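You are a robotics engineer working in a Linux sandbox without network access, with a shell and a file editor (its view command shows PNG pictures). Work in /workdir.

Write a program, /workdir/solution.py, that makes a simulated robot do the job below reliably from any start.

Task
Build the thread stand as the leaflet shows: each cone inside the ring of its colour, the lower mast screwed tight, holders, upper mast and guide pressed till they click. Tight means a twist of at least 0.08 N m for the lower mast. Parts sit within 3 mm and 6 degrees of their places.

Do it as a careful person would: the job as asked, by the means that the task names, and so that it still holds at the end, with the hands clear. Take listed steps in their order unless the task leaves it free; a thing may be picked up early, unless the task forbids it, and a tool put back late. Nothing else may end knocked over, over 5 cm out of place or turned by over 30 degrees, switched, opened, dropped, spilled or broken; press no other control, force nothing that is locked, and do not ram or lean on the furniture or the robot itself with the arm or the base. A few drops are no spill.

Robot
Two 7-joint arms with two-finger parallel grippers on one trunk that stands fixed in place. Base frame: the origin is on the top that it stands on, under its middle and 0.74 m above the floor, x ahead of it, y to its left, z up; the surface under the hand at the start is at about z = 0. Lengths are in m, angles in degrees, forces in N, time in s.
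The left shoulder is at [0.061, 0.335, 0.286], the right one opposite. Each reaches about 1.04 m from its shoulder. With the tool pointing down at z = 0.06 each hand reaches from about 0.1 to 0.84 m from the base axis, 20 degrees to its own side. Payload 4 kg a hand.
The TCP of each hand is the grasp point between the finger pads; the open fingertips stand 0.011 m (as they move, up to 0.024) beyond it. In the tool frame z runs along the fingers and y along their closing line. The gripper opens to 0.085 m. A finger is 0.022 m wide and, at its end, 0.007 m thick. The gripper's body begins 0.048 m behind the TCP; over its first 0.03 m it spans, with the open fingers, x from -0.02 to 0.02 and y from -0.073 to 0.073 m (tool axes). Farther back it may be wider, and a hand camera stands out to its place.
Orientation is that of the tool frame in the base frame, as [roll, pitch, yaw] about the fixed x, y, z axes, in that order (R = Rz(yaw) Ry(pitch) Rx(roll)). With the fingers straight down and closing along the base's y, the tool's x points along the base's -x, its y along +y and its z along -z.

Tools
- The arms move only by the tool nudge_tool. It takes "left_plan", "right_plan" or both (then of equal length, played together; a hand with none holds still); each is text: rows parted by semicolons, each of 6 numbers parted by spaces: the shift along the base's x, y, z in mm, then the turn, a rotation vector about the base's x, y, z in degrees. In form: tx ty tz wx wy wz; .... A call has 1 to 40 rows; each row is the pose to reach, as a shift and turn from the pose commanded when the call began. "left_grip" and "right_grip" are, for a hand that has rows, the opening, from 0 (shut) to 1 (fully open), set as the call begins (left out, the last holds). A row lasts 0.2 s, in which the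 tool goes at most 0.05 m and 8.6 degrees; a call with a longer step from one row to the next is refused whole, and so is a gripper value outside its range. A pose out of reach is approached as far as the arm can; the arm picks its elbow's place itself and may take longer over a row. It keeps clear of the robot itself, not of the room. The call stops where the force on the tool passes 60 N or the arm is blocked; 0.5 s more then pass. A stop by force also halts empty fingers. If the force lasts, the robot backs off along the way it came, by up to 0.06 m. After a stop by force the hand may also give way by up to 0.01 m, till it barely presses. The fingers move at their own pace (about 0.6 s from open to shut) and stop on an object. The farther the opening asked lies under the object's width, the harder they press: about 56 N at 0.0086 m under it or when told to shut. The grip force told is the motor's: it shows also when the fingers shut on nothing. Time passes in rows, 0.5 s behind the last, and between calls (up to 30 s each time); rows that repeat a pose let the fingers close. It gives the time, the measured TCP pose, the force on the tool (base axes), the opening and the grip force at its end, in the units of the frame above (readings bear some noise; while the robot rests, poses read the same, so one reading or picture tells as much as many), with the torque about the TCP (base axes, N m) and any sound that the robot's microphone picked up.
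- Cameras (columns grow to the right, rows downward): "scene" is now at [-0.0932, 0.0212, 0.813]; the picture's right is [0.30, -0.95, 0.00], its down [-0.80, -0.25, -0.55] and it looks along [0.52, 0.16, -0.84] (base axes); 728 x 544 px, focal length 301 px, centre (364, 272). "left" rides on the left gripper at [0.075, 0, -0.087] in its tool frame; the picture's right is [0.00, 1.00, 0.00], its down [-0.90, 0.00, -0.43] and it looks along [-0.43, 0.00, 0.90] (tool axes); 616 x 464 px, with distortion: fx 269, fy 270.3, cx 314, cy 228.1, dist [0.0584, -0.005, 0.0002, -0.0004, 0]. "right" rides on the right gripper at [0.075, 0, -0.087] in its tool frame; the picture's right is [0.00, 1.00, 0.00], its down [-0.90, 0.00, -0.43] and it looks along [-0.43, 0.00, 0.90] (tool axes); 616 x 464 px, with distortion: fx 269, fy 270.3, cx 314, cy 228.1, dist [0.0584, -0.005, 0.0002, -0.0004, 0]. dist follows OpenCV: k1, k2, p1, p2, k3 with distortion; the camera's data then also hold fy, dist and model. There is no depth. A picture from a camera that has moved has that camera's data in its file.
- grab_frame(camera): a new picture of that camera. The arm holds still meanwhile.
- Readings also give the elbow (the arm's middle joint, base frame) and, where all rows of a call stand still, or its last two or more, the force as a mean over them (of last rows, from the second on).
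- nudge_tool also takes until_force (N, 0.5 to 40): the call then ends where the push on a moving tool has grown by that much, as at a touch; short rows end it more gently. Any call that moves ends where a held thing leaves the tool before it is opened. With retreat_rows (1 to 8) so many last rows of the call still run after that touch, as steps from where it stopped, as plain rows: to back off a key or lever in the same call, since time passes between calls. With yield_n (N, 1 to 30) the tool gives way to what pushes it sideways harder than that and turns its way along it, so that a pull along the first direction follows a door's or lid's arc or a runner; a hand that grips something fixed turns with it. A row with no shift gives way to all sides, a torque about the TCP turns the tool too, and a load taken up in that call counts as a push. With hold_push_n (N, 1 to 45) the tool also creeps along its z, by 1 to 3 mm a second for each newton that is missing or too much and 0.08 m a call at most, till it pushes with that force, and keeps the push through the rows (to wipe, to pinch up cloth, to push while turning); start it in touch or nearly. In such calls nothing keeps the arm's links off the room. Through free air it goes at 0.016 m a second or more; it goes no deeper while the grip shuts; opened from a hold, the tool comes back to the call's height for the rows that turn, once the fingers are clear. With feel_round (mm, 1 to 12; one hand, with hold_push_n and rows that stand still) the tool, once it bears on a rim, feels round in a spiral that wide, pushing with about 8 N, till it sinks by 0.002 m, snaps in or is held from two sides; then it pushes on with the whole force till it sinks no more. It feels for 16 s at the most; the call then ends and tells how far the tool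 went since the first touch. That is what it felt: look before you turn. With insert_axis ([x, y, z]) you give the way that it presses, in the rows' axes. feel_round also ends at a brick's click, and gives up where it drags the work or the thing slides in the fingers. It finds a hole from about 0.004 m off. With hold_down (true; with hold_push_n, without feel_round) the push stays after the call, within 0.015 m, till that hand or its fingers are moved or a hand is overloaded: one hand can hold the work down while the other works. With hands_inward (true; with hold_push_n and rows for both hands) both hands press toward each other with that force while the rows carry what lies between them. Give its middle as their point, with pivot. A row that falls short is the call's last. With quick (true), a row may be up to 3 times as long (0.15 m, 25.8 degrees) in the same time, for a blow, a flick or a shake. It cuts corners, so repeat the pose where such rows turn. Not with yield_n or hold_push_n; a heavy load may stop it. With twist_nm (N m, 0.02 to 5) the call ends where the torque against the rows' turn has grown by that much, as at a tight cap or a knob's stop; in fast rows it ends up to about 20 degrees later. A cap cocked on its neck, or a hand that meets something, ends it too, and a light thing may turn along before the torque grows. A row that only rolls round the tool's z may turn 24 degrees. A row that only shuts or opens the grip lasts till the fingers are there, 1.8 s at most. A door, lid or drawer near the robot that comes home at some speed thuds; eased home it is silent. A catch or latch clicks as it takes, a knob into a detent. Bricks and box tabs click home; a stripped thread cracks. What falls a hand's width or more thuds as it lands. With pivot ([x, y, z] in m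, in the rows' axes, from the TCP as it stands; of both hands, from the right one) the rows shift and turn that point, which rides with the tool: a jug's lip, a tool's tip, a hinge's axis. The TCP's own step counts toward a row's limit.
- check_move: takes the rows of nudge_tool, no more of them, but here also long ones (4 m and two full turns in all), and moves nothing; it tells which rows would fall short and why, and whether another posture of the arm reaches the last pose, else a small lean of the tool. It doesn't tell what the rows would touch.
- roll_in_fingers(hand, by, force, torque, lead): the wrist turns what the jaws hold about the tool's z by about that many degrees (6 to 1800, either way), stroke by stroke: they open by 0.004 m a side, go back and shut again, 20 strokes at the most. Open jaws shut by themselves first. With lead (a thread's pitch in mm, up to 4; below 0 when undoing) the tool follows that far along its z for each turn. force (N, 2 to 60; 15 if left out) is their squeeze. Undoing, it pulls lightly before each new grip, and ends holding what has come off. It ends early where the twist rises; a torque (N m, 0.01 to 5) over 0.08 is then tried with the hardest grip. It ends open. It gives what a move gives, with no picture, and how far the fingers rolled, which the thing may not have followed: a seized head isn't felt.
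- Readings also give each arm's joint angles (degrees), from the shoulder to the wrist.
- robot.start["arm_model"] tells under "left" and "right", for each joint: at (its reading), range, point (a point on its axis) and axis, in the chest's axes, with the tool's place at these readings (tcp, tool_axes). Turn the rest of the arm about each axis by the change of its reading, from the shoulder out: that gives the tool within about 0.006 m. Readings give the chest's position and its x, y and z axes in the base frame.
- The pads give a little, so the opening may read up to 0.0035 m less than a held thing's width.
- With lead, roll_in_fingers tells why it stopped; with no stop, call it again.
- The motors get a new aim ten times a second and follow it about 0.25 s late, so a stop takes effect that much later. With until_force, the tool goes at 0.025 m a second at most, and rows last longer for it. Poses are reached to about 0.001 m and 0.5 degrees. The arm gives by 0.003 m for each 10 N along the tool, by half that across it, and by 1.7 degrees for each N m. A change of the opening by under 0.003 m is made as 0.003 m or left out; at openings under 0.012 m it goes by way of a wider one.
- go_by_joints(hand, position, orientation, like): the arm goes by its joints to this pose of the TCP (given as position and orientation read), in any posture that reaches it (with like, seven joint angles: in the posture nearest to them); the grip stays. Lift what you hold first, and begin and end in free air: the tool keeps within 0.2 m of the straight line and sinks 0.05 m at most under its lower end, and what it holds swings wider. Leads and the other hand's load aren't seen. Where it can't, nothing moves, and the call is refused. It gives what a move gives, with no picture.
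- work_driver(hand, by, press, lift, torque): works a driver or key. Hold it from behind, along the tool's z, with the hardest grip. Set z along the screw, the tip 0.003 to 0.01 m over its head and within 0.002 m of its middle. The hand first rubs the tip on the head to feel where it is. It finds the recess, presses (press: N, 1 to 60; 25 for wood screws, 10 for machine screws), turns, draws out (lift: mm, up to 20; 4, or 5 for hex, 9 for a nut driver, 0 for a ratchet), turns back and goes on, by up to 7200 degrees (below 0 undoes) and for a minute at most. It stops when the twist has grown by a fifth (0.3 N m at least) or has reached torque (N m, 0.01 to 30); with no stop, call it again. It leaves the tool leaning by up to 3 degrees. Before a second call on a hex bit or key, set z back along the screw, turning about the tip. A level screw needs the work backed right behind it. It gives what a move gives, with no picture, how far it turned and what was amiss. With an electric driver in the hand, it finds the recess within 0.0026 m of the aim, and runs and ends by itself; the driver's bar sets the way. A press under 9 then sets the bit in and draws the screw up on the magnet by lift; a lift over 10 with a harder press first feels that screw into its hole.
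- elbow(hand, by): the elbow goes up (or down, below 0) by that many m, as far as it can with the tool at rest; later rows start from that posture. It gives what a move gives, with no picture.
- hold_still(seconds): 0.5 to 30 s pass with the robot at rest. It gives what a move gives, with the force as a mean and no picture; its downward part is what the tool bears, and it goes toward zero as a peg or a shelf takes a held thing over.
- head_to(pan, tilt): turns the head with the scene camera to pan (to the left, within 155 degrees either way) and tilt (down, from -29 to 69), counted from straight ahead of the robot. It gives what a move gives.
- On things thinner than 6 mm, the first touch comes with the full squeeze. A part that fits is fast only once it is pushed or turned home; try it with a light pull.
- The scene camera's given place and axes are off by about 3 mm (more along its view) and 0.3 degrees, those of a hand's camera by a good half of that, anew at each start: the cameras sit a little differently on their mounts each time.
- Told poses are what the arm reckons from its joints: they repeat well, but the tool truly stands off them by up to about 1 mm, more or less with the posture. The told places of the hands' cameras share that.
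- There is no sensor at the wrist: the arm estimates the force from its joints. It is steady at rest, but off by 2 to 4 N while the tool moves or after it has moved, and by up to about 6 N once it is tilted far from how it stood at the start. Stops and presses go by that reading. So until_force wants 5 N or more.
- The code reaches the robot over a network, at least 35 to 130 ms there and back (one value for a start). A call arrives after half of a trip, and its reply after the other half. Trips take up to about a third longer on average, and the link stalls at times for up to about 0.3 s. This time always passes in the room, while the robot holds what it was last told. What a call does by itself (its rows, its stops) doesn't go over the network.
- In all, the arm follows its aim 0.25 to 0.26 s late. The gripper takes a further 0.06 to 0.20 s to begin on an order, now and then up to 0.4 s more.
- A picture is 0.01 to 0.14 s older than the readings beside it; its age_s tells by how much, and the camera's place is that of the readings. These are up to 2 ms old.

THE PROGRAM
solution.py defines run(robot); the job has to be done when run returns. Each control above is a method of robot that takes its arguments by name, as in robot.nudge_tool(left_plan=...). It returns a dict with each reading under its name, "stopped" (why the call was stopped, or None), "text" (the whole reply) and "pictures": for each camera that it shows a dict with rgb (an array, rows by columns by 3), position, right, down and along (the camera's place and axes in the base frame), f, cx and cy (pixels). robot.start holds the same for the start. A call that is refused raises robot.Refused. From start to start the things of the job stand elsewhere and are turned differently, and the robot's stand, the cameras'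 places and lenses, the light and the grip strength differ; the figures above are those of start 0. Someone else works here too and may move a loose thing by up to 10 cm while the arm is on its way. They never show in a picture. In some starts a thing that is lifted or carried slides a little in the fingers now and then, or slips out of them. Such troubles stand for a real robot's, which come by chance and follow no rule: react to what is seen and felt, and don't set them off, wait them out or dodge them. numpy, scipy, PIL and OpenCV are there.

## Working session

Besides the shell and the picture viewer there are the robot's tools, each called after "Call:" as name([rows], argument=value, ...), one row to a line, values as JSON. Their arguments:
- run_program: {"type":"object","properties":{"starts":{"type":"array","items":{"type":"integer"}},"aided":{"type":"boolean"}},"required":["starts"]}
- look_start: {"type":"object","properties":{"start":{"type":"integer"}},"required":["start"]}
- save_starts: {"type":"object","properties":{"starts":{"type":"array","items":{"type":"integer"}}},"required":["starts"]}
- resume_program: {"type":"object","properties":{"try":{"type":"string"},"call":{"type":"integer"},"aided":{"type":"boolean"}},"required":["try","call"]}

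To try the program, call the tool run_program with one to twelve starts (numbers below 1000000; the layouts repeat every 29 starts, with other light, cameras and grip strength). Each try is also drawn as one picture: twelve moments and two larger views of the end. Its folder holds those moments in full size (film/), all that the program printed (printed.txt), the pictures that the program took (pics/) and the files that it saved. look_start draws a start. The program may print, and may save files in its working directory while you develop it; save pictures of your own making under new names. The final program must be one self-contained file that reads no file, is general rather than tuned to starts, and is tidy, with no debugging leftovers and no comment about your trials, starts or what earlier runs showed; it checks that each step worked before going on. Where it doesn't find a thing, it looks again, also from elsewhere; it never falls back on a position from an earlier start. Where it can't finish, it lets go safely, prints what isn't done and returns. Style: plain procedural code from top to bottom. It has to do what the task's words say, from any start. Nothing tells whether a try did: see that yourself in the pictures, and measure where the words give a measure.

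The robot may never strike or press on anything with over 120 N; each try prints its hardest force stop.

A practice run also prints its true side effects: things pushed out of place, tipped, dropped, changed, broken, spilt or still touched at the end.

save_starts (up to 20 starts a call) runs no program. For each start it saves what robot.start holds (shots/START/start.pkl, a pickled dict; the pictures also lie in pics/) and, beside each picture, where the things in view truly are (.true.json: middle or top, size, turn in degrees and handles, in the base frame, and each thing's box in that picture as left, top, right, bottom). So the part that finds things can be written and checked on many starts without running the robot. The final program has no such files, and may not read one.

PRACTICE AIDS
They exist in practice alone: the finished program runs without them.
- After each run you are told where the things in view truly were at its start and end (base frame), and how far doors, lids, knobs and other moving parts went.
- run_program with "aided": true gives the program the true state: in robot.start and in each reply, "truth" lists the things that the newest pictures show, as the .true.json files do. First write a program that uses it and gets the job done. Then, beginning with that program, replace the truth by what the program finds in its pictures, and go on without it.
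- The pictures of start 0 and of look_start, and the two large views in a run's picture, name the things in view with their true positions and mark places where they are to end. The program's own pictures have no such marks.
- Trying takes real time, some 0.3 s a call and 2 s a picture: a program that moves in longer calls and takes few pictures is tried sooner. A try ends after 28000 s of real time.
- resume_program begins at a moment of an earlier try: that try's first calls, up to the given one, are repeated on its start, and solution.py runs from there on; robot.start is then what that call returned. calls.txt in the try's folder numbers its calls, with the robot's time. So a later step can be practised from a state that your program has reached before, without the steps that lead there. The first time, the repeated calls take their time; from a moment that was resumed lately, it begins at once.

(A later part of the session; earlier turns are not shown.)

```bash
cd /workdir; cat src/c_room.py src/d1_camera.py src/d2_fit.py
```

```text
# ---------------------------------------------------------------- what the hand must keep clear of

TALLEST, HIGH = 0.27, 0.36
CELL = 0.01
GRID_LOW = np.array([-0.5, -1.2, 0.005])
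GRID_SHAPE = (170, 240, 32)


def radius_at(kind, height):
    radii, heights = np.array(PROFILE[kind]).T
    return np.interp(height, heights, radii)


def length_of(kind):
    return PROFILE[kind][-1][1] if kind in PROFILE else 0.0


def middle_of(thing):
    return thing["foot"] + thing["axis"] * length_of(thing["kind"]) / 2


def spindle(base, k):
    """The foot of a spindle, counted round the base from the red ring."""
    return base["foot"] + RING_CIRCLE * heading(base["yaw"] + 120 * k) + BASE_TOP * UP


def sort_of(kind, k):
    return {"kind": kind, **({"colour": COLOURS[k]} if kind == "cone" else {})}


def seat_of(base, kind, k):
    """A part as it sits on the base when fitted; its entry is how far above that it first meets the stand."""
    height, entry = SEAT[kind]
    foot = spindle(base, k) if kind in ("cup", "holder", "cone") else base["foot"] + BASE_TOP * UP
    return {**sort_of(kind, k), "foot": foot + (height - BASE_TOP) * UP, "axis": UP, "yaw": base["yaw"], "entry": entry, "place": k}


def seat_for(kind, k):
    """A part's seat, with the things of the stand that it goes onto."""
    seat = seat_of(S["base"], kind, k)
    under = [part for part in S["things"] if "entry" in part and np.linalg.norm((part["foot"] - seat["foot"])[:2]) < 0.01]
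    return {**seat, "on": [S["base"]] + under}


def itself(thing):
    """A thing and what it is threaded on: what a hand that takes it need not keep clear of."""
    return [thing, *thing.get("on", [])]


def built_parts(base):
    return [seat_of(base, kind, k) for kind, k in S["built"]]


def rods_of(thing):
    """A thing as flat-ended rods (from, to, radius)."""
    foot, axis, kind = thing["foot"], thing["axis"], thing["kind"]
    if kind == "base":
        return [(foot, foot + BASE_TOP * UP, BASE_RADIUS), (foot, foot + STUD_TOP * UP, 0.004)] + [
            (spindle(thing, k), spindle(thing, k) + (SPINDLE_TOP - BASE_TOP) * UP, 0.003) for k in range(3)]
    if kind == "block":
        along = heading(thing["yaw"])
        pegs = [foot + side * 0.028 * along for side in (-1, 1)]
        return [(foot + t * along, foot + t * along + 0.012 * UP, 0.022) for t in np.linspace(-0.034, 0.034, 5)] + [
            (peg, peg + 0.022 * UP, 0.004) for peg in pegs]
    rods = [(foot + z0 * axis, foot + z1 * axis, max(r0, r1))
            for (r0, z0), (r1, z1) in zip(PROFILE[kind][:-1], PROFILE[kind][1:]) if z1 > z0]
    if kind == "guide":
        hub = foot + ARM_HEIGHT * axis
        rods += [(hub, hub + 0.067 * heading(thing["yaw"] + 120 * k), 0.004) for k in range(3)]
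    return rods


def rod_gap(points, rods, within=0.08):
    """Distance of each point to the nearest rod."""
    gap = np.full(points.shape[:-1], 1.0)
    low, high = points.reshape(-1, 3).min(0), points.reshape(-1, 3).max(0)
    for a, b, radius in rods:
        if np.any(np.minimum(a, b) - radius - within > high) or np.any(np.maximum(a, b) + radius + within < low):
            continue
        d = points - (a + b) / 2
        along = d @ unit(b - a)
        side = np.sqrt(np.maximum(np.einsum("...i,...i", d, d) - along ** 2, 0)) - radius
        end = abs(along) - np.linalg.norm(b - a) / 2
        gap = np.minimum(gap, np.hypot(np.maximum(side, 0), np.maximum(end, 0)) + np.minimum(np.maximum(side, end), 0))
    return gap


def leaflet_gap(points):
    gap = np.full(points.shape[:-1], 1.0)
    for leaflet in S["leaflets"]:
        offsets = points - leaflet["foot"]
        along, across = abs(offsets @ heading(leaflet["yaw"])), offsets @ heading(leaflet["yaw"] + 90)
        if np.min(np.maximum(along - 0.21, abs(across) - 0.0965)) > 0.15:
            continue
        for half, corners in EASEL:
            sides = [(a, unit([b[1] - a[1], a[0] - b[0]])) for a, b in zip(corners, corners[1:] + corners[:1])]
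            out = np.maximum.reduce([(across - a[0]) * n[0] + (points[..., 2] - a[1]) * n[1] for a, n in sides]
                                    + [points[..., 2] - corners[-1][1]])
            gap = np.minimum(gap, np.hypot(np.maximum(out, 0), np.maximum(along - half, 0)) + np.minimum(np.maximum(out, along - half), 0))
    return gap


def map_gap(points):
    """Distance of each point to the leaflets and, less a margin, to all that is not known to be free."""
    index = (points.reshape(-1, 3) - GRID_LOW) / CELL
    over = np.maximum(index[:, 2] - GRID_SHAPE[2] + 1, 0) * CELL
    gap = ndimage.map_coordinates(S["room"], index.T, order=1, mode="nearest") + 0.7 * over - 0.003
    return np.minimum(gap.reshape(points.shape[:-1]), leaflet_gap(points))


def ground_gap(points):
    """Distance of each point to where the table is not known to be bare."""
    gap = ndimage.map_coordinates(S["ground"], ((points - GRID_LOW) / CELL)[:, :2].T, order=1, mode="nearest")
    return np.minimum(gap, leaflet_gap(points * [1, 1, 0]))


def high_pose(hand, swing, reach=0.3):
    place = S["arm"][hand]["shoulder"] + reach * heading(swing)
    return np.array([place[0], place[1], HIGH, swing, 0, 0])


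def parking_pose(hand):
    return high_pose(hand, 110 if hand == "left" else -110, 0.27)


def fixed_rods():
    """The head's post and the arms' columns."""
    return [(np.zeros(3), 0.1 * UP, 0.052), (np.array([-0.06, 0, 0.1]), np.array([0.075, 0, 0.1]), 0.026),
            (np.array([0.0, 0, 0.1]), np.array([-0.08, 0, 0.9]), 0.025)] + [
        (S["arm"][hand]["shoulder"] * [1, 1, 0], S["arm"][hand]["shoulder"] + 0.05 * UP, 0.05) for hand in HANDS]


def other_arm(hand, as_is):
    """The other arm: as it stands, or as it will stand when parked."""
    other = HANDS[hand == "left"]
    shoulder, (tcp, axes) = S["arm"][other]["shoulder"], measured(other)
    elbow = np.array(S["reading"][other + "_elbow"])
    if not as_is:
        q = parking_pose(other)
        tcp, axes, elbow = q[:3], frame(q), posture(other, q)[0]
    wrist = tcp - 0.31 * axes[:, 2]
    return [(shoulder, elbow + 0.12 * (elbow - shoulder), 0.055), (elbow, wrist + 0.12 * (wrist - elbow), 0.055),
            (wrist, tcp + 0.02 * axes[:, 2], 0.09)]


def slack(hand, q, width, skip=(), load=None, as_is=False):
    """For each pose, the room to spare between the arm and all else (below 0: too near or out of reach)."""
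    q = np.asarray(q, float)
    balls = hand_balls(width)
    if load is not None:
        balls = np.vstack([balls, load])
    elbow, wrist, roll, spare = posture(hand, q)
    points = q[..., None, :3] + np.einsum("...ij,bj->...bi", frame(q), balls[:, :3])
    radius, wanted = balls[:, 3], balls[:, 4]
    rods = [rod for thing in S["things"] if not any(thing is other for other in skip) for rod in rods_of(thing)]
    shoulder = S["arm"][hand]["shoulder"]
    body = fixed_rods() + other_arm(hand, as_is)
    gap = np.minimum(np.minimum(rod_gap(points, rods), map_gap(points)) - wanted, rod_gap(points, body) - 0.01) - radius
    gap = np.minimum(gap, np.where(wanted > 0.003, points[..., 2] - radius - wanted, 1)).min(-1)
    t = np.linspace(0, 1, 6)[:, None]
    links = np.concatenate([wrist[..., None, :] * (1 - t) + elbow[..., None, :] * t,
                            elbow[..., None, :] * (1 - t[1:4]) + shoulder * t[1:4]], -2)
    body = [rod for rod in body if np.linalg.norm(rod[1] - shoulder) > 0.06]
    gap = np.minimum(gap, np.minimum(rod_gap(links, body) - 0.06, map_gap(links) - 0.067).min(-1))
    return np.minimum(gap, 0.002 * spare)


def roll_spare(hand, q):
    return 166 - abs(posture(hand, np.asarray(q, float))[2])


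def rolled(hand):
    """The present angle of the arm's last joint, counted like a posture's roll."""
    return S["arm"][hand]["roll sign"] * S["reading"][hand + "_joint angles"][6]


def path_slack(hand, points, width, skip=(), load=None):
    """The least room to spare on a path, excused near its ends as far as the ends themselves lack it."""
    path = subdivide(points, 0.02, 10)
    roll = np.unwrap(posture(hand, path)[2], period=360)
    roll += rolled(hand) - roll[0]
    if np.any(abs(roll) > max(168, abs(roll[0]) + 3)) or abs(roll[-1]) > 168:
        return -1.0
    room = slack(hand, path, width, skip, load, as_is=True)
    travelled = np.r_[0, np.cumsum(np.linalg.norm(np.diff(path * [1, 1, 1, 0.002, 0.002, 0.002], axis=0), axis=1))]
    wanted = np.minimum.reduce([0.012 + 0 * room, room[0] - 0.003 + 0.15 * travelled,
                                room[-1] - 0.003 + 0.15 * (travelled[-1] - travelled)])
    return float((room - wanted).min())


def routes(hand, start, goal):
    """Ways from one pose to another, the plain ones first."""
    shoulder = S["arm"][hand]["shoulder"]
    rng = np.random.default_rng(0)
    ends = [np.r_[goal[:3], start[3] + wrap(goal[3] - start[3]) + lap, goal[4:]] for lap in (0, 360, -360)]
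    ends = [end for end in ends if abs(end[3] - start[3]) < 520]
    a, b = start[:3] - shoulder, goal[:3] - shoulder
    for end in ends:
        yield [start, end]
    lowest = max(start[2], goal[2])
    for height in [lowest] + [h for h in (0.09, 0.13, 0.17, 0.21, 0.25, 0.30, 0.35, 0.41) if h > lowest + 0.015]:
        for end in ends:
            first, last = np.r_[start[:2], height, start[3:]], np.r_[end[:2], height, end[3:]]
            yield [start, first, last, end]
            t = np.linspace(0, 1, 6)[1:-1]
            for bulge in (0.0, 0.1, -0.1):
                reach = np.hypot(*a[:2]) * (1 - t) + np.hypot(*b[:2]) * t + bulge * np.sin(np.pi * t)
                arc = first + t[:, None] * (last - first)
                arc[:, :2] = (shoulder + reach[:, None] * heading(bearing(a) * (1 - t) + bearing(b) * t))[:, :2]
                yield [start, first, *arc, last, end]
    for _ in range(400):
        end = ends[rng.integers(len(ends))]
        side = rng.uniform(min(bearing(a), bearing(b)) - 30, max(bearing(a), bearing(b)) + 30)
        middle = (shoulder + rng.uniform(0.25, 0.6) * heading(side))[:2]
        height = rng.uniform(0.18, 0.42)
        yield [start, raised(start, rng.uniform(0, max(height - start[2], 0))),
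               np.r_[middle, height, start[3], start[4:] * rng.integers(2)], np.r_[middle, height, end[3], end[4:] * rng.integers(2)],
               raised(end, rng.uniform(0, max(height - end[2], 0))), end]


def find_route(hand, goal, width, skip=(), load=None, then=()):
    """A clear way to the goal that the robot can go, and on through the poses of `then`; or None."""
    start, refusals = pose_of(hand), 0
    for points in routes(hand, start, np.asarray(goal, float)):
        if path_slack(hand, points, width, skip, load) < 0:
            continue
        points = [b for a, b in zip(points[:-1], points[1:]) if np.any(abs(b - a) > 1e-6)] or points[-1:]
        onward = [np.r_[q[:3], points[-1][3] + wrap(q[3] - points[-1][3]), q[4:]] for q in then]
        if in_reach(hand, points + onward):
            return points
        refusals += 1
        if refusals >= 3:
            break
    return None


def lift_elbow(hand):
    top = posture(hand, pose_of(hand))[0][2]
    if S["reading"][hand + "_elbow"][2] < top - 0.04:
        command("elbow", hand, by=float(top - S["reading"][hand + "_elbow"][2]))


def travel(hand, goal, width=None, skip=(), load=None, then=()):
    """Goes to the goal through free air; False if there is no way."""
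    points = find_route(hand, goal, max(opening(hand), width or 0), skip, load, then)
    if points is None:
        return False
    reply = follow(hand, points, width)
    if reply["stopped"]:
        raise Trouble("the %s hand was stopped on its way: %s" % (hand, reply["stopped"]))
    if np.linalg.norm(measured(hand)[0] - goal[:3]) > 0.01:
        raise Trouble("the %s hand fell short" % hand)
    return True


def swing_to(hand, goal):
    """Rises over everything, then goes by the joints into the plain posture with the elbow up."""
    arm, here = S["arm"][hand], pose_of(hand)
    if here[2] < HIGH - 0.015:
        out = here[:3] - arm["shoulder"]
        roll = posture(hand, here)[2] + np.clip(rolled(hand), -120, 120) - rolled(hand)
        lifted = [high_pose(hand, bearing(out) + aside, np.clip(np.hypot(*out[:2]), 0.27, far)) + [0, 0, 0, roll, 0, 0]
                  for aside in (0, 20, -20, 45, -45) for far in (0.55, 0.42)]
        if not any(slack(hand, q, opening(hand), as_is=True) > 0 and travel(hand, q) for q in lifted):
            raise Trouble("the %s hand finds no way up" % hand)
    swing = bearing(goal[:3] - arm["shoulder"])
    for _ in range(3):
        try:
            reply = command("go_by_joints", hand, position=goal[:3].tolist(), like=[float(arm["swing sign"] * swing), -5, 0, 105, 0, 80, 0],
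                            orientation=Rotation.from_matrix(frame(goal)).as_euler("xyz", degrees=True).tolist())
        except S["robot"].Refused:
            travel(hand, high_pose(hand, (bearing(pose_of(hand)[:3] - arm["shoulder"]) + swing) / 2))
            continue
        if reply["stopped"]:
            raise Trouble("the %s arm was stopped on its way: %s" % (hand, reply["stopped"]))
        return
    if not travel(hand, goal):
        raise Trouble("the %s arm finds no way round" % hand)


def park(hand):
    """Puts an arm out of the way, high up beside the robot."""
    if not S["parked"][hand]:
        swing_to(hand, parking_pose(hand))
        S["parked"][hand] = True


def use(hand, toward):
    """Clears the other arm away and readies this one for work at a point."""
    park(HANDS[hand == "left"])
    joints = S["reading"][hand + "_joint angles"]
    if S["parked"][hand] or abs(joints[0]) > 160 or abs(joints[2]) > 100 or abs(joints[4]) > 135 or joints[5] < 0:
        S["parked"][hand] = False
        swing = bearing(toward - S["arm"][hand]["shoulder"])
        limits = (-55, 120) if hand == "left" else (-120, 55)
        swing_to(hand, high_pose(hand, np.clip(swing, *limits)))
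    lift_elbow(hand)



# ---------------------------------------------------------------- pictures

# Colours are taken as log(red / green), called warm, and log(green / blue), called sallow.
WOOD_COLOUR = (0.17, 0.27)


def lattice(*ranges):
    return np.stack(np.meshgrid(*ranges, indexing="ij"), -1).reshape(-1, len(ranges))


def aim_camera(view):
    """Sets the view's place and axes from the told ones and what is known of the camera's mount."""
    mount = S["mount"][view["camera"]]
    view["position"] = view["told position"] + mount[:3] @ view["told axes"]
    view["axes"] = turn_matrix(mount[3:]) @ view["told axes"]


def project(view, points):
    """Pixel column, row and depth of points."""
    local = (points - view["position"].astype(points.dtype)) @ view["axes"].T.astype(points.dtype)
    depth = np.maximum(local[..., 2], 0.01)
    x, y = local[..., 0] / depth, local[..., 1] / depth
    k1, k2, p1, p2, k3 = view["dist"]
    r2 = np.minimum(x * x + y * y, 3)
    gain = 1 + r2 * (k1 + r2 * (k2 + r2 * k3))
    return (view["cx"] + view["f"] * (x * gain + 2 * p1 * x * y + p2 * (r2 + 2 * x * x)),
< truncated lines 328-378 >
...ikely], sallow[likely], bins)[0], 1.5)
    if counts.sum() > 300:
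        peak = np.unravel_index(counts.argmax(), counts.shape)
        S["table colour"][view["camera"]] = bins[0][peak[0]] + 0.005, bins[1][peak[1]] + 0.005
    return S["table colour"].get(view["camera"], WOOD_COLOUR)


def colour_classes(view):
    """How much each pixel looks like each material, judged against the colour of the table."""
    rgb = cv2.GaussianBlur(view["rgb"], (0, 0), 0.7)
    red, green, blue = np.log(rgb + 6).transpose(2, 0, 1)
    usual = np.float32(table_colour(view, rgb, red - green, green - blue))
    warm, sallow = red - green - usual[0], green - blue - usual[1]
    warm = np.where(rgb[..., 0] > 250, np.maximum(warm, 0), warm)
    glare = ramp(rgb[..., 1], 246, 252) * ramp(rgb[..., 2], 234, 224)
    sallow = sallow * (1 - glare) + np.maximum(sallow, 0) * glare
    table = ramp(abs(warm), 0.15, 0.11) * ramp(sallow, -0.15, -0.10) * ramp(sallow, 0.24, 0.16) * view["open"]
    small = cv2.resize(np.dstack([table, table * green]), None, fx=0.125, fy=0.125, interpolation=cv2.INTER_AREA)
    small = cv2.GaussianBlur(small, (0, 0), 3) + 0.01 * small.mean((0, 1)) + 1e-6
    light = green - cv2.resize(small[..., 1] / small[..., 0], green.shape[::-1])
    grey = ramp(sallow, -0.11, -0.19) * ramp(sallow, -0.52, -0.42) * ramp(warm, -0.33, -0.26) * ramp(warm, 0.15, 0.05)
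    leafy = sallow - 0.3 * warm
    view["class"] = {
        "warm": np.clip(warm, -0.5, 0.5), "sallow": np.clip(sallow, -0.7, 0.5),
        "table": table, "lit": ramp(light, -0.55, -0.35), "grey": grey,
        "dark": grey * ramp(light, -0.25, -0.5), "pale": grey * ramp(light, -0.9, -0.55),
        "red": ramp(warm, 0.15, 0.35) * ramp(sallow, 0.02, -0.08), "blue": ramp(sallow, -0.38, -0.5) * ramp(leafy, -0.3, -0.38),
        "yellow": ramp(sallow, 0.14, 0.3) * ramp(abs(warm), 0.35, 0.25),
        "teal": ramp(warm, -0.26, -0.36) * ramp(leafy, 0.03, -0.02) * ramp(leafy, -0.33, -0.25),
        "mat": ramp(warm, -0.26, -0.36) * ramp(leafy, -0.01, 0.03),
        "wood": ramp(warm + 0.4 * sallow, 0.05, 0.11) * ramp(warm, 0.3, 0.22) * ramp(sallow, -0.08, -0.02) * ramp(sallow, 0.3, 0.2)}


def edge_maps(view):
    """For each pixel, the direction of its edge as a doubled angle, weighted by how sure the edge is."""
    tone = np.sqrt(view["rgb"] + 4)
    view["tone"] = cv2.GaussianBlur(tone + 1.2 * (tone - tone.mean(-1, keepdims=True)), (0, 0), 0.7)
    gx, gy = (cv2.Sobel(view["tone"], -1, dx, 1 - dx, scale=0.125) for dx in (1, 0))
    xx, xy, yy = (gx * gx).sum(-1), (gx * gy).sum(-1), (gy * gy).sum(-1)
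    view["edges"] = np.dstack([xx - yy, 2 * xy]) * (view["open"] / (xx + yy + 0.12))[..., None]


def make_view(camera, picture):
    view = {"camera": camera, "rgb": np.asarray(picture["rgb"], np.float32), "told position": np.array(picture["position"], float),
            "told axes": np.array([picture["right"], picture["down"], picture["along"]], float),
            "f": float(picture["f"]), "fy": float(picture.get("fy", picture["f"])), "cx": float(picture["cx"]), "cy": float(picture["cy"]),
            "dist": [float(k) for k in picture.get("dist", [0] * 5)]}
    aim_camera(view)
    view["open"] = np.ones(view["rgb"].shape[:2], np.float32)
    if camera in HANDS:
        view["tool"] = measured(camera)
        view["open"][gripper_mask(view, *view["tool"], opening(camera))] = 0
    colour_classes(view)
    edge_maps(view)
    mark_bulk(view)
    del view["rgb"]
    view["class"] = {name: image.astype(np.float16) for name, image in view["class"].items()}
    return view


def snap(camera):
    return make_view(camera, S["robot"].grab_frame(camera=camera)["pictures"][camera])


# ---------------------------------------------------------------- fitting the parts' shapes to pictures

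def axes_of(thing):
    """The thing's own axes as columns: x toward its yaw, z along its axis."""
    z = thing["axis"]
    x = heading(thing["yaw"]) if abs(z[2]) > 0.7 else np.cross(UP, z)
    x = unit(x - z * (x @ z))
    return np.column_stack([x, np.cross(z, x), z])


def shifted(thing, step):
    """The thing shifted by step[:3] and turned about its middle by the rotation vector step[3:]."""
    turn, arm = turn_matrix(step[3:]), thing["axis"] * length_of(thing["kind"]) / 2
    axes = turn @ axes_of(thing)
    return {**thing, "foot": thing["foot"] + step[:3] + arm - turn @ arm, "axis": axes[:, 2], "yaw": float(bearing(axes[:, 0]))}


def circle(radius, height, pitch, centre=(0.0, 0.0)):
    angles = np.linspace(0, 360, int(max(8, 6.28 * radius / pitch)), endpoint=False)
    return radius * heading(angles) + [*centre, height], heading(angles + 90)


def line(a, b, pitch):
    a, b = np.asarray(a, float), np.asarray(b, float)
    count = int(max(1, np.linalg.norm(b - a) / pitch))
    return a + (np.arange(count)[:, None] + 0.5) / count * (b - a), np.tile(unit(b - a), (count, 1))


def turned_edges(profile, eye, pitch, mirrored=None):
    """The rims of a turned shape and its sides as they show from the eye. A bright rod that lies
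    mirrors the table on its flanks, so it seems to end where it mirrors the level direction."""
    edges = [circle(radius, height, pitch) for radius, height in profile]
    for (r0, h0), (r1, h1) in zip(profile[:-1], profile[1:]):
        grazing = (r0 + (eye[2] - h0) * (r1 - r0) / (h1 - h0)) / (np.hypot(*eye[:2]) + 1e-9) if h1 > h0 else 1
        for side in (-1, 1) if abs(grazing) < 1 else ():
            out = heading(bearing(eye) + side * np.degrees(np.arccos(grazing)))
            if mirrored is not None and r0 < 0.01:
                out = unit(heading(bearing(eye)) + side * mirrored)
            edges.append(line(r0 * out + h0 * UP, r1 * out + h1 * UP, pitch))
    return edges


def within(kind, points):
    """Which of these points, in the part's own axes, lie in its material."""
    if kind == "block":
        return np.all(abs(points - BLOCK_SIZE * UP / 2) < BLOCK_SIZE / 2 - 0.0002, -1)
    radius, height = np.hypot(points[..., 0], points[..., 1]), points[..., 2]
    solid = (height > 0.0002) & (height < length_of(kind) - 0.0002) & (radius < radius_at(kind, height) - 0.0003)
    if kind in BORE:
        radii, heights = np.array(BORE[kind][::-1]).T
        solid &= radius > np.interp(height + 0.0002, heights, radii) + 0.0003
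    if kind == "holder":
        solid &= (radius < 0.0077) | (height < 0.0025) | (radius * np.radians(abs(wrap(bearing(points), 60))) < 0.0007)
    return solid


def leaflet_edges(eye, pitch):
    """The rims of a leaflet's plate and board, less what the board hides."""
    half, (front, _, _, top) = EASEL[1]
    a, b, c, d, e, f = (np.array([side * half, *corner]) for corner in (front, top, (-front[0], 0.002)) for side in (-1, 1))
    rims = [line(start, end, pitch) for start, end in ((a, b), (c, d), (e, f), (a, c), (b, d), (a, e), (b, f))]
    points, directions = (np.vstack(column) for column in zip(*rims))
    normal = np.cross(b - a, c - a)
    share = (a - points) @ normal / ((eye - points) @ normal)
    crossing = points + share[:, None] * (eye - points)
    hidden = (share > 0.01) & (abs(crossing[:, 0]) < half) & (crossing[:, 2] < top[1])
    return points[~hidden], directions[~hidden]


def own_edges(kind, eye, pitch, lying):
    """Points on the edges of a part that show from the eye, and their directions, in the part's own axes."""
    if kind == "leaflet":
        return leaflet_edges(eye, 4 * pitch)
    if kind == "base":
        edges = [circle(radius, BASE_TOP, 2 * pitch, RING_CIRCLE * heading(120 * k)[:2])
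                 for k in range(3) for radius in (RING_INNER, RING_OUTER)]
    elif kind == "block":
        corners = BLOCK_SIZE / 2 * [(1, 1, 0), (-1, 1, 0), (-1, -1, 0), (1, -1, 0)]
        edges = [line(corners[k - 1] + h * UP, corners[k] + h * UP, pitch) for k in range(4) for h in (0, BLOCK_SIZE[2])]
    elif kind == "holder":
        edges = [circle(0.0205, 0.001, pitch), circle(0.0032, 0.040, pitch / 2)]
        rib = PROFILE[kind][1:] + [(0.008, 0.040)]
        for angle in range(0, 360, 60):
            for side in (-1, 1):
                corners = [r * heading(angle) + 0.0009 * side * heading(angle + 90) + h * UP for r, h in rib]
                edges += [line(a, b, pitch) for a, b in zip(corners[:-1], corners[1:])]
            edges.append(line(*(0.008 * heading(angle + turn) + 0.040 * UP for turn in (12, 48)), pitch))
    else:
        edges = turned_edges(PROFILE[kind], eye, pitch, heading(0) if lying and kind == "lower" else None)
        edges += [circle(radius, height, pitch) for radius, height in BORE.get(kind, [])[:3]]
    for angle in range(0, 360, 120) if kind == "guide" else ():
        out = heading(angle)
        beside = 0.0015 * unit(np.cross(out, eye - 0.03 * out))
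        edges += [line(0.014 * out + ARM_HEIGHT * UP + side * beside, 0.053 * out + ARM_HEIGHT * UP + side * beside, 2 * pitch)
                  for side in (-1, 1)]
        edges += [circle(radius, ARM_HEIGHT, 2 * pitch, RING_CIRCLE * out[:2]) for radius in (0.004, 0.0068)]
    points, directions = (np.vstack(column) for column in zip(*edges))
    if kind == "base":
        return points, directions
    reach = np.r_[0.0005:0.012:0.001, 0.012:0.1:0.003]
    hidden = within(kind, points[:, None] + reach[:, None] * unit(eye - points)[:, None]).any(1)
    return points[~hidden], directions[~hidden]


def outline(thing, view, others=()):
    """The thing's edges that the view can show: points, their pixels and the edges' normals in the picture."""
    axes = axes_of(thing)
    eye = (view["position"] - thing["foot"]) @ axes
    points, directions = own_edges(thing["kind"], eye, max(0.001, 1.6 * np.linalg.norm(eye) / view["f"]), abs(axes[2, 2]) < 0.7)
    points, directions = thing["foot"] + points @ axes.T, directions @ axes.T
    at = pixels(view, points)
    along = unit(pixels(view, points + 0.0005 * directions) - at)
    normals = np.column_stack([-along[:, 1], along[:, 0]])
    shown = np.minimum(*(sample(view["open"], *(at + side * normals).T) for side in (-2, 2))) > 0.99
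    rods = [rod for other in others for rod in rods_of(other)]
    if rods and shown.any():
        sight = points[shown, None] + np.r_[0.005:0.03:0.003, 0.03:0.2:0.005][:, None] * unit(view["position"] - points[shown])[:, None]
        shown[shown] = rod_gap(sight, rods, 0.002).min(1) > 0.0008
    return points[shown], at[shown], normals[shown]


def edge_response(view, at, normals):
    doubled = np.stack([normals[:, 0] ** 2 - normals[:, 1] ** 2, 2 * normals[:, 0] * normals[:, 1]], -1)
    return (sample(view["edges"], at[..., 0], at[..., 1]) * doubled).sum(-1)


def motion(thing, view, points, freedoms):
    """How these points of the thing move in the picture with each freedom: points by 2 by freedoms."""
    middle, at = middle_of(thing), pixels(view, points)
    return np.stack([(pixels(view, points + 0.02 * (f[:3] + np.cross(np.radians(f[3:]), points - middle))) - at) / 0.02
                     for f in freedoms], -1)


def slide(thing, views, freedoms, steps, others=()):
    """The thing moved along its freedoms, by one of these steps, to where its edges match the views best."""
    total = np.zeros(len(steps))
    for view in views:
        points, at, normals = outline(thing, view, others)
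        if len(points):
            keep = slice(None, None, len(points) // 250 + 1)
            moved = at[keep] + np.einsum("pif,sf->spi", motion(thing, view, points[keep], freedoms), steps)
            total += edge_response(view, moved, normals[keep]).sum(1)
    return shifted(thing, steps[total.argmax()] @ freedoms)


def edge_offsets(view, at, normals, span):
    """How far along each normal the nearest strong edge lies, and its weight."""
    t = np.arange(-span - 1, span + 1.01, 0.5)
    tone = sample(view["tone"], at[:, :1] + t * normals[:, :1], at[:, 1:] + t * normals[:, 1:])
    slope, t = np.linalg.norm(tone[:, 2:] - tone[:, :-2], axis=-1), t[1:-1]
    before, here, after = slope[:, :-2], slope[:, 1:-1], slope[:, 2:]
    worth = here * (here >= before) * (here > after) * np.exp(-(t[1:-1] / span) ** 2)
    rows, best = np.arange(len(at)), worth.argmax(1)
    before, here, after = before[rows, best], here[rows, best], after[rows, best]
    offsets = t[1:-1][best] + 0.25 * (before - after) / np.minimum(before - 2 * here + after, -1e-6)
    found = worth[rows, best] > 0
    offsets = np.where(found, offsets, 0)
    return offsets, found * np.maximum(edge_response(view, at + offsets[:, None] * normals, normals), 0) ** 2


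def refine(thing, views, freedoms, others=()):
    """Fits the thing to the edges near its outline. Each freedom is a step of about the likely error."""
    gone = np.zeros(len(freedoms))
    for span in (2.5, 2.0, 1.5, 1.5):
        normal, right = np.eye(len(freedoms)), -gone
        for view in views:
            points, at, normals = outline(thing, view, others)
            if len(points):
                offsets, weights = edge_offsets(view, at, normals, span)
                weights = 0.5 * weights / (1 + (offsets / (0.5 * span)) ** 2)
                rows = np.einsum("pif,pi->pf", motion(thing, view, points, freedoms), normals)
                normal, right = normal + rows.T @ (weights[:, None] * rows), right + rows.T @ (weights * offsets)
        step = np.linalg.solve(normal, right)
        thing, gone = shifted(thing, step @ freedoms), gone + step
    return thing


def edge_match(thing, view, others=()):
    """How well the view bears the thing's edges out, from 0 to 1, and how many edge points it shows."""
    points, at, normals = outline(thing, view, others)
    if len(points) < 10:
        return 0.0, 0
    offsets, weights = edge_offsets(view, at, normals, 1.5)
    return float(np.mean(np.sqrt(weights) * (abs(offsets) < 1.3))), len(points)


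def freedoms_of(*steps):
    """Freedoms from pairs of a direction and a size: metres of shift if under 0.1, else degrees of turn."""
    return np.array([np.r_[size * np.asarray(way), 0, 0, 0] if size < 0.1 else np.r_[0, 0, 0, size * np.asarray(way)]
                     for way, size in steps])


def fit_on_table(thing, views, others=(), reach=0.006, height=0.0001):
    """Fits a thing that rests on something level, from up to `reach` away."""
    kind, near = thing["kind"], np.linspace(-1, 1, 2 * int(reach / 0.0008) + 1)
    steps = [((1, 0, 0), reach), ((0, 1, 0), reach)]
    marked = kind in ("base", "block", "guide", "holder") or not upright(thing)
    if marked:
        steps.append((UP, 8 if kind in ("holder", "guide") else 5))
    thing = slide(thing, views, freedoms_of(*steps), lattice(near, near, *[np.linspace(-1, 1, 7)] * marked), others)
    steps.append((UP, height))
    if not upright(thing):
        steps.append((unit(np.cross(UP, thing["axis"])), 0.1 + 1200 * height))
        steps += [(thing["axis"], 8)] * (kind == "holder")
    return refine(thing, views, freedoms_of(*steps), others)
```

```bash
cd /workdir; sed -n 24,85p src/d1_camera.py; cat src/d3_find.py
```

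```text
    x, y = local[..., 0] / depth, local[..., 1] / depth
    k1, k2, p1, p2, k3 = view["dist"]
    r2 = np.minimum(x * x + y * y, 3)
    gain = 1 + r2 * (k1 + r2 * (k2 + r2 * k3))
    return (view["cx"] + view["f"] * (x * gain + 2 * p1 * x * y + p2 * (r2 + 2 * x * x)),
            view["cy"] + view["fy"] * (y * gain + 2 * p2 * x * y + p1 * (r2 + 2 * y * y)), depth)


def pixels(view, points):
    return np.stack(project(view, points)[:2], -1)


def sample(image, u, v):
    """The image at these places, and 0 outside it."""
    shape, count = np.shape(u), np.size(u)
    maps = [np.resize(np.clip(a, -9, 9999).astype(np.float32), (count // 1024 + 1, 1024)) for a in (u, v)]
    values = cv2.remap(image, *maps, cv2.INTER_LINEAR, borderMode=cv2.BORDER_CONSTANT)
    return values.reshape(-1, *image.shape[2:])[:count].reshape(*shape, *image.shape[2:])


def ramp(values, low, high):
    return np.clip((values - low) / (high - low), 0, 1).astype(np.float32)


def disk(radius):
    return cv2.getStructuringElement(cv2.MORPH_ELLIPSE, (2 * radius + 1, 2 * radius + 1))


def fill_hull(mask, view, points):
    hull = cv2.convexHull(np.round(np.clip(pixels(view, np.asarray(points, float)), -3000, 3000)).astype(np.int32))
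    cv2.fillConvexPoly(mask, hull, 1)


def gripper_mask(view, p, axes, width):
    """The pixels that the hand's own fingers cover."""
    mask, tip, half = np.zeros(view["rgb"].shape[:2], np.uint8), fingertip(width), width / 2
    pad = [(half - 0.001, tip), (half + 0.007, tip), (half + 0.015, tip - 0.038), (half - 0.001, tip - 0.038)]
    inner = [(half + 0.001, tip - 0.038), (half + 0.015, tip - 0.035), (half + 0.018, tip - 0.044), (0.024, -0.085), (0.007, -0.085)]
    outer = [(half + 0.010, tip - 0.042), (half + 0.029, tip - 0.040), (0.064 + 0.16 * width, -0.061 - 0.2 * width), (0.03, -0.085)]
    palm = [(0, -0.048), (0.03, -0.048), (0.04, -0.085), (0, -0.085)]
    for corners, depth in ((pad, 0.0115), (inner, 0.017), (outer, 0.014), (palm, 0.012)):
        for side in (-1, 1):
            fill_hull(mask, view, [p + axes @ (x, side * y, z) for y, z in corners for x in (-depth, depth)])
    return cv2.dilate(mask, disk(2)) > 0


def table_colour(view, rgb, warm, sallow):
    """The commonest wood-like colour in the work area; the camera's last one if the view shows too little of it."""
    plan = lattice(np.arange(0.0, 0.7, 0.004), np.arange(-0.7, 0.7, 0.004), [0.0])
    if "base" in S:
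        out = np.linalg.norm(plan - S["base"]["foot"], axis=1)
        plan = plan[(out > BASE_RADIUS + 0.02) & (out < 0.45)]
    warm, sallow, light, shown = sample(np.dstack([warm, sallow, rgb.max(-1), view["open"]]), *project(view, plan)[:2]).T
    likely = (shown > 0.99) & (light > 60) & (light < 250)
    bins = np.arange(0.03, 0.35, 0.01), np.arange(0.16, 0.48, 0.01)
    counts = ndimage.gaussian_filter(np.histogram2d(warm[likely], sallow[likely], bins)[0], 1.5)
    if counts.sum() > 300:
        peak = np.unravel_index(counts.argmax(), counts.shape)
        S["table colour"][view["camera"]] = bins[0][peak[0]] + 0.005, bins[1][peak[1]] + 0.005
    return S["table colour"].get(view["camera"], WOOD_COLOUR)




# ---------------------------------------------------------------- finding things

PLAN_CELL = 0.0025
MATERIALS = ("dark", "pale", "grey", "teal", "wood") + COLOURS
# For each kind its material, and the levels at which to look for it when it stands.
LOOKS = {"cup": ("dark", (0.008,)), "holder": ("pale", (0.018, 0.03)), "cone": (None, (0.03, 0.05, 0.075)),
         "upper": ("teal", (0.03, 0.05, 0.07)), "guide": ("teal", (0.018,)), "lower": ("grey", (0.008, 0.018, 0.085)),
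         "block": ("wood", (0.008,))}


def material_of(thing):
    return thing.get("colour") or LOOKS[thing["kind"]][0]


def mark_bulk(view):
    """Tells bare table from big things such as leaflets and arms, which may hide parts."""
    scale = view["f"] / view["position"][2]
    bare = (view["class"]["table"] + view["class"]["mat"] * view["open"] > 0.5).astype(np.uint8)
    bare = cv2.morphologyEx(cv2.medianBlur(bare, 3), cv2.MORPH_OPEN, disk(1))
    labels, sizes = cv2.connectedComponentsWithStats(bare, connectivity=4)[1:3]
    view["bare"] = (bare > 0) & (sizes[labels, cv2.CC_STAT_AREA] > (0.12 * scale) ** 2)
    rest = (~view["bare"] & (view["open"] > 0)).astype(np.uint8)
    core = cv2.distanceTransform(rest, cv2.DIST_L2, 3) > 0.045 * scale
    view["bulk"] = cv2.distanceTransform((~core).astype(np.uint8), cv2.DIST_L2, 3) < 0.045 * scale
    view["plain"] = view["open"] * ~view["bulk"]


def plan_grid(centre, half):
    steps = np.arange(-half, half, PLAN_CELL, dtype=np.float32)
    return np.stack(np.meshgrid(np.float32(centre[0]) + steps, np.float32(centre[1]) + steps, [np.float32(0)], indexing="ij"), -1)[:, :, 0]


def layer(views, grid, height, names, mask):
    """What the views show, on the mean, of each material on a level plane."""
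    total, weight = np.zeros((*grid.shape[:2], len(names)), np.float32), np.float32(0.02)
    for view in views:
        u, v, depth = project(view, grid + np.float32(height) * UP.astype(np.float32))
        share = cv2.remap(view[mask], u, v, cv2.INTER_LINEAR) * (0.4 / np.maximum(depth, 0.3)) ** 2 * (depth > 0.05)
        total += share[..., None] * cv2.remap(np.stack([view["class"][name] for name in names], -1, dtype=np.float32), u, v, cv2.INTER_LINEAR)
        weight = weight + share
    return dict(zip(names, (total / weight[..., None]).transpose(2, 0, 1).copy()))


def contrast(image, gap, inside, outside, share=0.8):
    """The image's mean where a shape's gap lies in one range, less its mean where it lies in another."""
    inner, outer = (((gap >= low) & (gap <= high)).astype(np.float32) for low, high in (inside, outside))
    return cv2.filter2D(image, -1, inner / inner.sum() - share * outer / outer.sum())


def peaks(score, count, apart):
    """The cells of the highest local maxima."""
    cells = np.argwhere((score == ndimage.maximum_filter(score, int(2 * apart / PLAN_CELL) + 1)) & (score > 0.08))
    return [tuple(cell) for cell in cells[np.argsort(-score[tuple(cells.T)])][:count]]


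def find_base(views, centre, half):
    """The base by its three rings, or None."""
    grid = plan_grid(centre, half)
    colours, gap = layer(views, grid, BASE_TOP, ("warm", "sallow"), "open"), np.linalg.norm(plan_grid((0, 0), 0.0525)[1:, 1:], axis=-1)
    rings = [ramp(contrast(image, gap, (RING_INNER, RING_OUTER), (RING_OUTER + 0.003, 0.047), 1.0), 0, 0.3) ** (1 / 3)
             for image in (colours["warm"], -colours["sallow"], colours["sallow"])]
    score, yaws = np.zeros(grid.shape[:2], np.float32), np.zeros(grid.shape[:2])
    for yaw in range(0, 360, 4):
        shifts = np.round(RING_CIRCLE * heading(yaw + 120 * np.arange(3))[:, :2] / PLAN_CELL).astype(int)
        trial = np.prod([np.roll(ring, -shift, (0, 1)) for ring, shift in zip(rings, shifts)], 0)
        yaws[trial > score] = yaw
        score = np.maximum(score, trial)
    best, found = 0.45, None
    for cell in peaks(score, 5, 0.03):
        base = {"kind": "base", "foot": grid[cell].astype(float), "axis": UP, "yaw": yaws[cell]}
        base = fit_on_table(base, views, built_parts(base))
        worth = min(base_match(base, views), 2 * score[cell])
        if worth > best:
            best, found = worth, base
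    return found


def base_match(base, views):
    matches = np.array([edge_match(base, view, built_parts(base)) for view in views])
    return float(matches[:, 0] @ matches[:, 1] / (matches[:, 1].sum() + 20))


def calibrate(views):
    """Finds how each camera sits on its mount, and the base's place, from the rings in all views."""
    cameras = sorted({view["camera"] for view in views})
    for span in (3.0, 2.0, 1.5):
        base, seen = S["base"], []
        for view in views:
            points, at, normals = outline(base, view, built_parts(base))
            if len(points) > 30 and base_match(base, [view]) > (0.3 if span < 3 else -1):
                offsets, weights = edge_offsets(view, at, normals, span)
                seen.append((view, points - base["foot"], at + offsets[:, None] * normals, normals, np.sqrt(weights * 60 / len(points))))
        if not seen:
            return

        def misfit(x):
            mounts = x[3:].reshape(-1, 6) * [0.0015, 0.0015, 0.002, 0.18, 0.18, 0.18]
            S["mount"].update({camera: mount * (1 if camera in HANDS else 1.8) for camera, mount in zip(cameras, mounts)})
            errors = [x[3:], 0.01 * x[:3]]
            for view, points, found, normals, weights in seen:
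                aim_camera(view)
                moved = base["foot"] + 0.001 * np.r_[x[:2], 0] + points @ turn_matrix(x[2] * UP).T
                errors.append(weights * ((pixels(view, moved) - found) * normals).sum(1))
            return np.concatenate(errors)

        x = least_squares(misfit, np.zeros(3 + 6 * len(cameras)), loss="soft_l1", f_scale=1.0, max_nfev=8).x
        misfit(x)
        base.update(shifted(base, np.r_[0.001 * x[:2], 0, 0, 0, x[2]]))
        for view in views:
            aim_camera(view)


def body_share(thing, view, image):
    """The mean of an image over what the view shows of the thing's body."""
    kind, axes = thing["kind"], axes_of(thing)
    if kind == "block":
        local = lattice(np.linspace(-0.045, 0.045, 10), [-0.014, 0, 0.014], [BLOCK_SIZE[2]])
    else:
        heights = np.linspace(0.15, 0.6 if kind == "cone" else 0.9, 8) * length_of(kind)
        local = np.vstack([0.45 * radius_at(kind, h) * heading(np.arange(0, 360, 60) + 3000 * h) + h * UP for h in heights])
    at = pixels(view, thing["foot"] + local @ axes.T).T
    shown = sample(view["open"], *at)
    return float(shown @ sample(image.astype(np.float32), *at) / (shown.sum() + 1))


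def likeness(thing, views, count, others=()):
    """How well the views that show the thing best bear it out, by edges and by colour."""
    scores = []
    for view in views:
        match, points = edge_match(thing, view, others)
        mirrors = thing["kind"] == "lower" and upright(thing)
        colour = 1 if mirrors else body_share(thing, view, view["class"][material_of(thing)])
        scores.append(match * min(1, 0.25 + colour) * min(1, points / 50))
    return sum(sorted(scores)[-count:]) / count


def guesses(wanted, lying, layers, grid, free):
    """Rough places of a kind of thing, from the shapes that its material makes on the level planes."""
    kind, material, offsets = wanted["kind"], material_of(wanted), plan_grid((0, 0), 0.075)[1:, 1:]
    if kind == "block" or lying:
        turns, scores = np.arange(0, 180 if kind == "block" else 360, 10), []
        for turn in turns:
            along, aside = offsets @ heading(turn), abs(offsets @ heading(turn + 90))
            if kind == "block":
                gap, level = np.maximum(abs(along) - BLOCK_SIZE[0] / 2, aside - BLOCK_SIZE[1] / 2), 0.008
            else:
                gap = np.maximum(abs(along) - length_of(kind) / 2, aside - radius_at(kind, along + length_of(kind) / 2))
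                level = 0.008 if radius_at(kind, 0.004) < 0.015 else 0.018
            scores.append(contrast(layers[level][material], gap, (-1, -0.002), (0.003, 0.012)))
        scores = np.array(scores)
        found = [(grid[cell].astype(float), float(turns[scores[(slice(None), *cell)].argmax()]))
                 for cell in peaks(scores.max(0) * free, 6, 0.02)]
        if kind == "block":
            return [{**wanted, "foot": middle, "axis": UP, "yaw": turn} for middle, turn in found]
        return [laid_down({**wanted, "yaw": 0.0}, middle, turn + flip) for middle, turn in found for flip in (0, 180)]
    score = np.mean([contrast(layers[level][material], np.linalg.norm(offsets, axis=-1) - radius_at(kind, level),
                              (-1, -0.25 * radius_at(kind, level)), (0.007, 0.016)) for level in LOOKS[kind][1]], 0)
    turns = {"holder": (0, 15, 30, 45), "guide": range(0, 120, 15)}.get(kind, (0,))
    return [{**wanted, "foot": grid[cell] + height * UP, "axis": UP, "yaw": float(turn)}
            for cell in peaks(score * free, 8 if kind in ("cup", "holder", "lower") else 3, 0.015)
            for turn in turns for height in ((0, BLOCK_SIZE[2]) if kind == "upper" else (0,))]


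def views_on(thing, views):
    """The views that show a thing from nearest and most plainly: the close ones alone, if there are two."""
    middle = middle_of(thing)
    probes = middle + lattice([-0.02, 0, 0.02], [-0.02, 0, 0.02], [0.0])
    worth = [sample(view["plain"], *pixels(view, probes).T).mean() ** 2 / np.linalg.norm(view["position"] - middle) ** 2 for view in views]
    least = 9 if sum(w > 9 for w in worth) >= 2 else 0.3
    return [views[k] for k in np.argsort(worth)[::-1][:5] if worth[k] > least], 2 if least == 9 else 3


def part_on_seat(sort, k, views):
    """The likeliest place of a part that is on this seat, home or not."""
    seat = seat_for(sort["kind"], k)
    kind, others = seat["kind"], [part for part in built_parts(S["base"]) if (part["kind"], part["place"]) != (seat["kind"], k)]
    part = {**sort, "foot": seat["foot"], "axis": UP, "yaw": seat["yaw"]}
    trials = []
    for turn in {"holder": range(0, 60, 6), "guide": range(-60, 60, 6)}.get(kind, [0]):
        for height in np.arange(0, seat["entry"] - 0.004, 0.008):
            trials.append(slide(shifted(part, np.r_[height * UP, turn * UP]), views, freedoms_of((UP, 0.001)), lattice(np.arange(-3, 5)), others))
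    for way, tilt in itertools.product(range(0, 360, 45), (5, 9)) if kind == "cone" else ():
        axis = turn_matrix(tilt * heading(way)) @ UP
        trials.append({**part, "foot": seat["foot"] + 0.004 * UP - 0.015 * axis * [1, 1, 0], "axis": axis})
    trials.sort(key=lambda trial: -sum(edge_match(trial, view, others)[0] for view in views))
    plain = freedoms_of((UP, 0.002), (UP, 3), ((1, 0, 0), 0.0003), ((0, 1, 0), 0.0003))
    tilted = np.vstack([plain, freedoms_of(((1, 0, 0), 2), ((0, 1, 0), 2))])
    trials = [refine(trial, views, plain if trial["axis"][2] > 0.9999 else tilted, others) for trial in trials[:3]]
    part = max(trials, key=lambda trial: sum(edge_match(trial, view, others)[0] for view in views))
    return {**part, "place": k, "on": seat["on"], "threaded": kind not in ("cup", "cone"),
            "likeness": likeness(part, views, min(len(views), 2), others)}


def is_home(part):
    """Whether a part found on a seat is down on it, upright, and of the seat's colour."""
    seat = seat_of(S["base"], part["kind"], part["place"])
    return same_sort(part, seat) and part["foot"][2] - seat["foot"][2] < 0.0038 and part["axis"][2] > np.cos(np.radians(4.5))


def same_sort(a, b):
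    return (a["kind"], a.get("colour")) == (b["kind"], b.get("colour"))


def overlaps(thing, others):
    rods = [rod for other in others if "block" not in (other["kind"], thing["kind"]) for rod in rods_of(other)]
    return rod_gap(middle_of(thing)[None], rods)[0] < 0.002


def find_things(views, wanted, centre, half, seated=()):
    """As many of the wanted things as the views show, and the likeliest places of the others."""
    grid = plan_grid(centre, half)
    layers = {level: layer(views, grid, level, MATERIALS, "plain") for level in {level for _, levels in LOOKS.values() for level in levels}}
    ground = np.max([sample(view["bare"].astype(np.float32), *project(view, grid)[:2]) for view in views], 0)
    out = np.linalg.norm(grid - S["base"]["foot"], axis=-1)
    free = ramp(cv2.blur(np.maximum(ground, out < BASE_RADIUS).astype(np.float32), (41, 41)), 0.15, 0.5) * (out > 0.02)
    found, missing, trials, built = [], list(wanted), list(seated), built_parts(S["base"])
    for lying in (False, True):
        for sort in {(w["kind"], w.get("colour")): w for w in missing}.values():
            for lies in (False, True) if sort["kind"] == "lower" and not lying else (lying,):
                for guess in guesses(sort, lies, layers, grid, free) if not lies or sort["kind"] in LYING_GRIP else []:
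                    guess["foot"] = guess["foot"] + BASE_TOP * UP * (np.linalg.norm((middle_of(guess) - S["base"]["foot"])[:2]) < BASE_RADIUS)
                    near, count = views_on(guess, views)
                    if near:
                        thing = fit_on_table(guess, near[:4], reach=0.008 if sort["kind"] == "cone" else 0.005, height=0.004 if lies else 0.0001)
                        trials.append({**thing, "likeness": likeness(thing, near, count)})
        trials.sort(key=lambda thing: -thing["likeness"])
        for thing in trials:
            want = next((w for w in missing if same_sort(w, thing)), None)
            if want and thing["likeness"] > 0.4 and not overlaps(thing, found + built * ("place" not in thing)):
                found.append(thing)
                missing = [w for w in missing if w is not want]
    doubts = []
    for thing in trials:
        sought = any(same_sort(w, thing) and w["kind"] != "block" for w in missing)
        if sought and len(doubts) < len(missing) + 1 and thing["likeness"] > 0.08 and not overlaps(thing, found + built + doubts):
            doubts.append(thing)
    return found, doubts


def find_leaflets(views):
    """The leaflets on their easels, from their footprints in the map and their edges."""
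    offsets, bare = lattice(*[CELL * np.arange(-27, 28)] * 2, [0]).reshape(55, 55, 3), S["seen"][:, :, 0].astype(np.float32)
    yaws = np.arange(0, 180, 3)
    gaps = [np.maximum(abs(offsets @ heading(yaw)) - 0.21, abs(offsets @ heading(yaw + 90)) - 0.0965) for yaw in yaws]
    scores = np.array([contrast(bare, gap, (0.01, 0.025), (-1, 0.003), 8) for gap in gaps])
    found, near = [], np.linspace(-1, 1, 13)
    freedoms = freedoms_of(((1, 0, 0), 0.016), ((0, 1, 0), 0.016), (UP, 3))
    for cell in peaks(scores.max(0), 4, 0.03):
        foot, yaw = (GRID_LOW + CELL * np.r_[cell, 0]) * [1, 1, 0], yaws[scores[(slice(None), *cell)].argmax()]
        nearest = views[:1] + sorted(views[1:], key=lambda view: np.linalg.norm((view["position"] - foot)[:2]))[:5]
        for flip in (0, 180):
            leaflet = {"kind": "leaflet", "foot": foot, "axis": UP, "yaw": float(yaw + flip)}
            leaflet = refine(slide(leaflet, nearest, freedoms, lattice(near, near, near[::2])), nearest, freedoms / 4)
            matches, counts = np.array([edge_match(leaflet, view) for view in nearest]).T
            found.append({**leaflet, "likeness": matches @ counts / (counts.sum() + 20)})
    found.sort(key=lambda leaflet: -leaflet["likeness"])
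    return [leaflet for k, leaflet in enumerate(found) if leaflet["likeness"] > 0.4
            and all(np.linalg.norm(leaflet["foot"] - other["foot"]) > 0.19 for other in found[:k])]


def map_room(views, anew):
    """Maps what else stands about: all below the tallest thing's height that no view has seen through."""
    cells = np.stack(np.meshgrid(*[np.float32(low) + CELL * np.arange(n, dtype=np.float32) for low, n in zip(GRID_LOW, GRID_SHAPE)],
                                 indexing="ij"), -1)
    if anew:
        S["seen"] = np.zeros(GRID_SHAPE, bool)
    for view in views:
        known = np.zeros(view["bare"].shape, np.uint8)
        for thing in S["things"]:
            for a, b, radius in rods_of(thing):
                across = axes_of({"axis": unit(b - a), "yaw": 0.0})
                rim = (radius + 0.006) * heading(np.arange(0, 360, 30)) @ across.T
                if project(view, a)[2] > 0.1:
                    fill_hull(known, view, np.vstack([a + rim - 0.005 * across[:, 2], b + rim + 0.005 * across[:, 2]]))
        clear = np.pad(view["bare"] | (known > 0) & (view["plain"] > 0), 1).astype(np.uint8)
        margin = cv2.distanceTransform(clear, cv2.DIST_L2, 3)[1:-1, 1:-1].copy()
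        u, v, depth = project(view, cells)
        S["seen"] |= (sample(margin, u, v) * depth > 0.006 * view["f"]) & (depth > 0.03)
    rods = [rod for thing in S["things"] for rod in rods_of(thing)] + fixed_rods()
    S["seen"][:, :, 0] |= np.min([rod_gap(cells[:, :, 0] + height * UP, rods) for height in (0.0, 0.095)], 0) < 0.014
    if anew:
        S["leaflets"] = find_leaflets(views)
        S["seen"][:, :, 0] |= leaflet_gap(cells[:, :, 0] * [1, 1, 0]) < 0.022
    occupied = ~S["seen"] & ~S["seen"][:, :, :1] & (cells[..., 2] < TALLEST)
    occupied &= ndimage.binary_opening(occupied.any(-1), np.ones((2, 2)))[..., None]
    S["room"] = CELL * (ndimage.distance_transform_edt(~occupied) - ndimage.distance_transform_edt(occupied))
    S["ground"] = CELL * (ndimage.distance_transform_edt(S["seen"][:, :, 0]) - 1)
```

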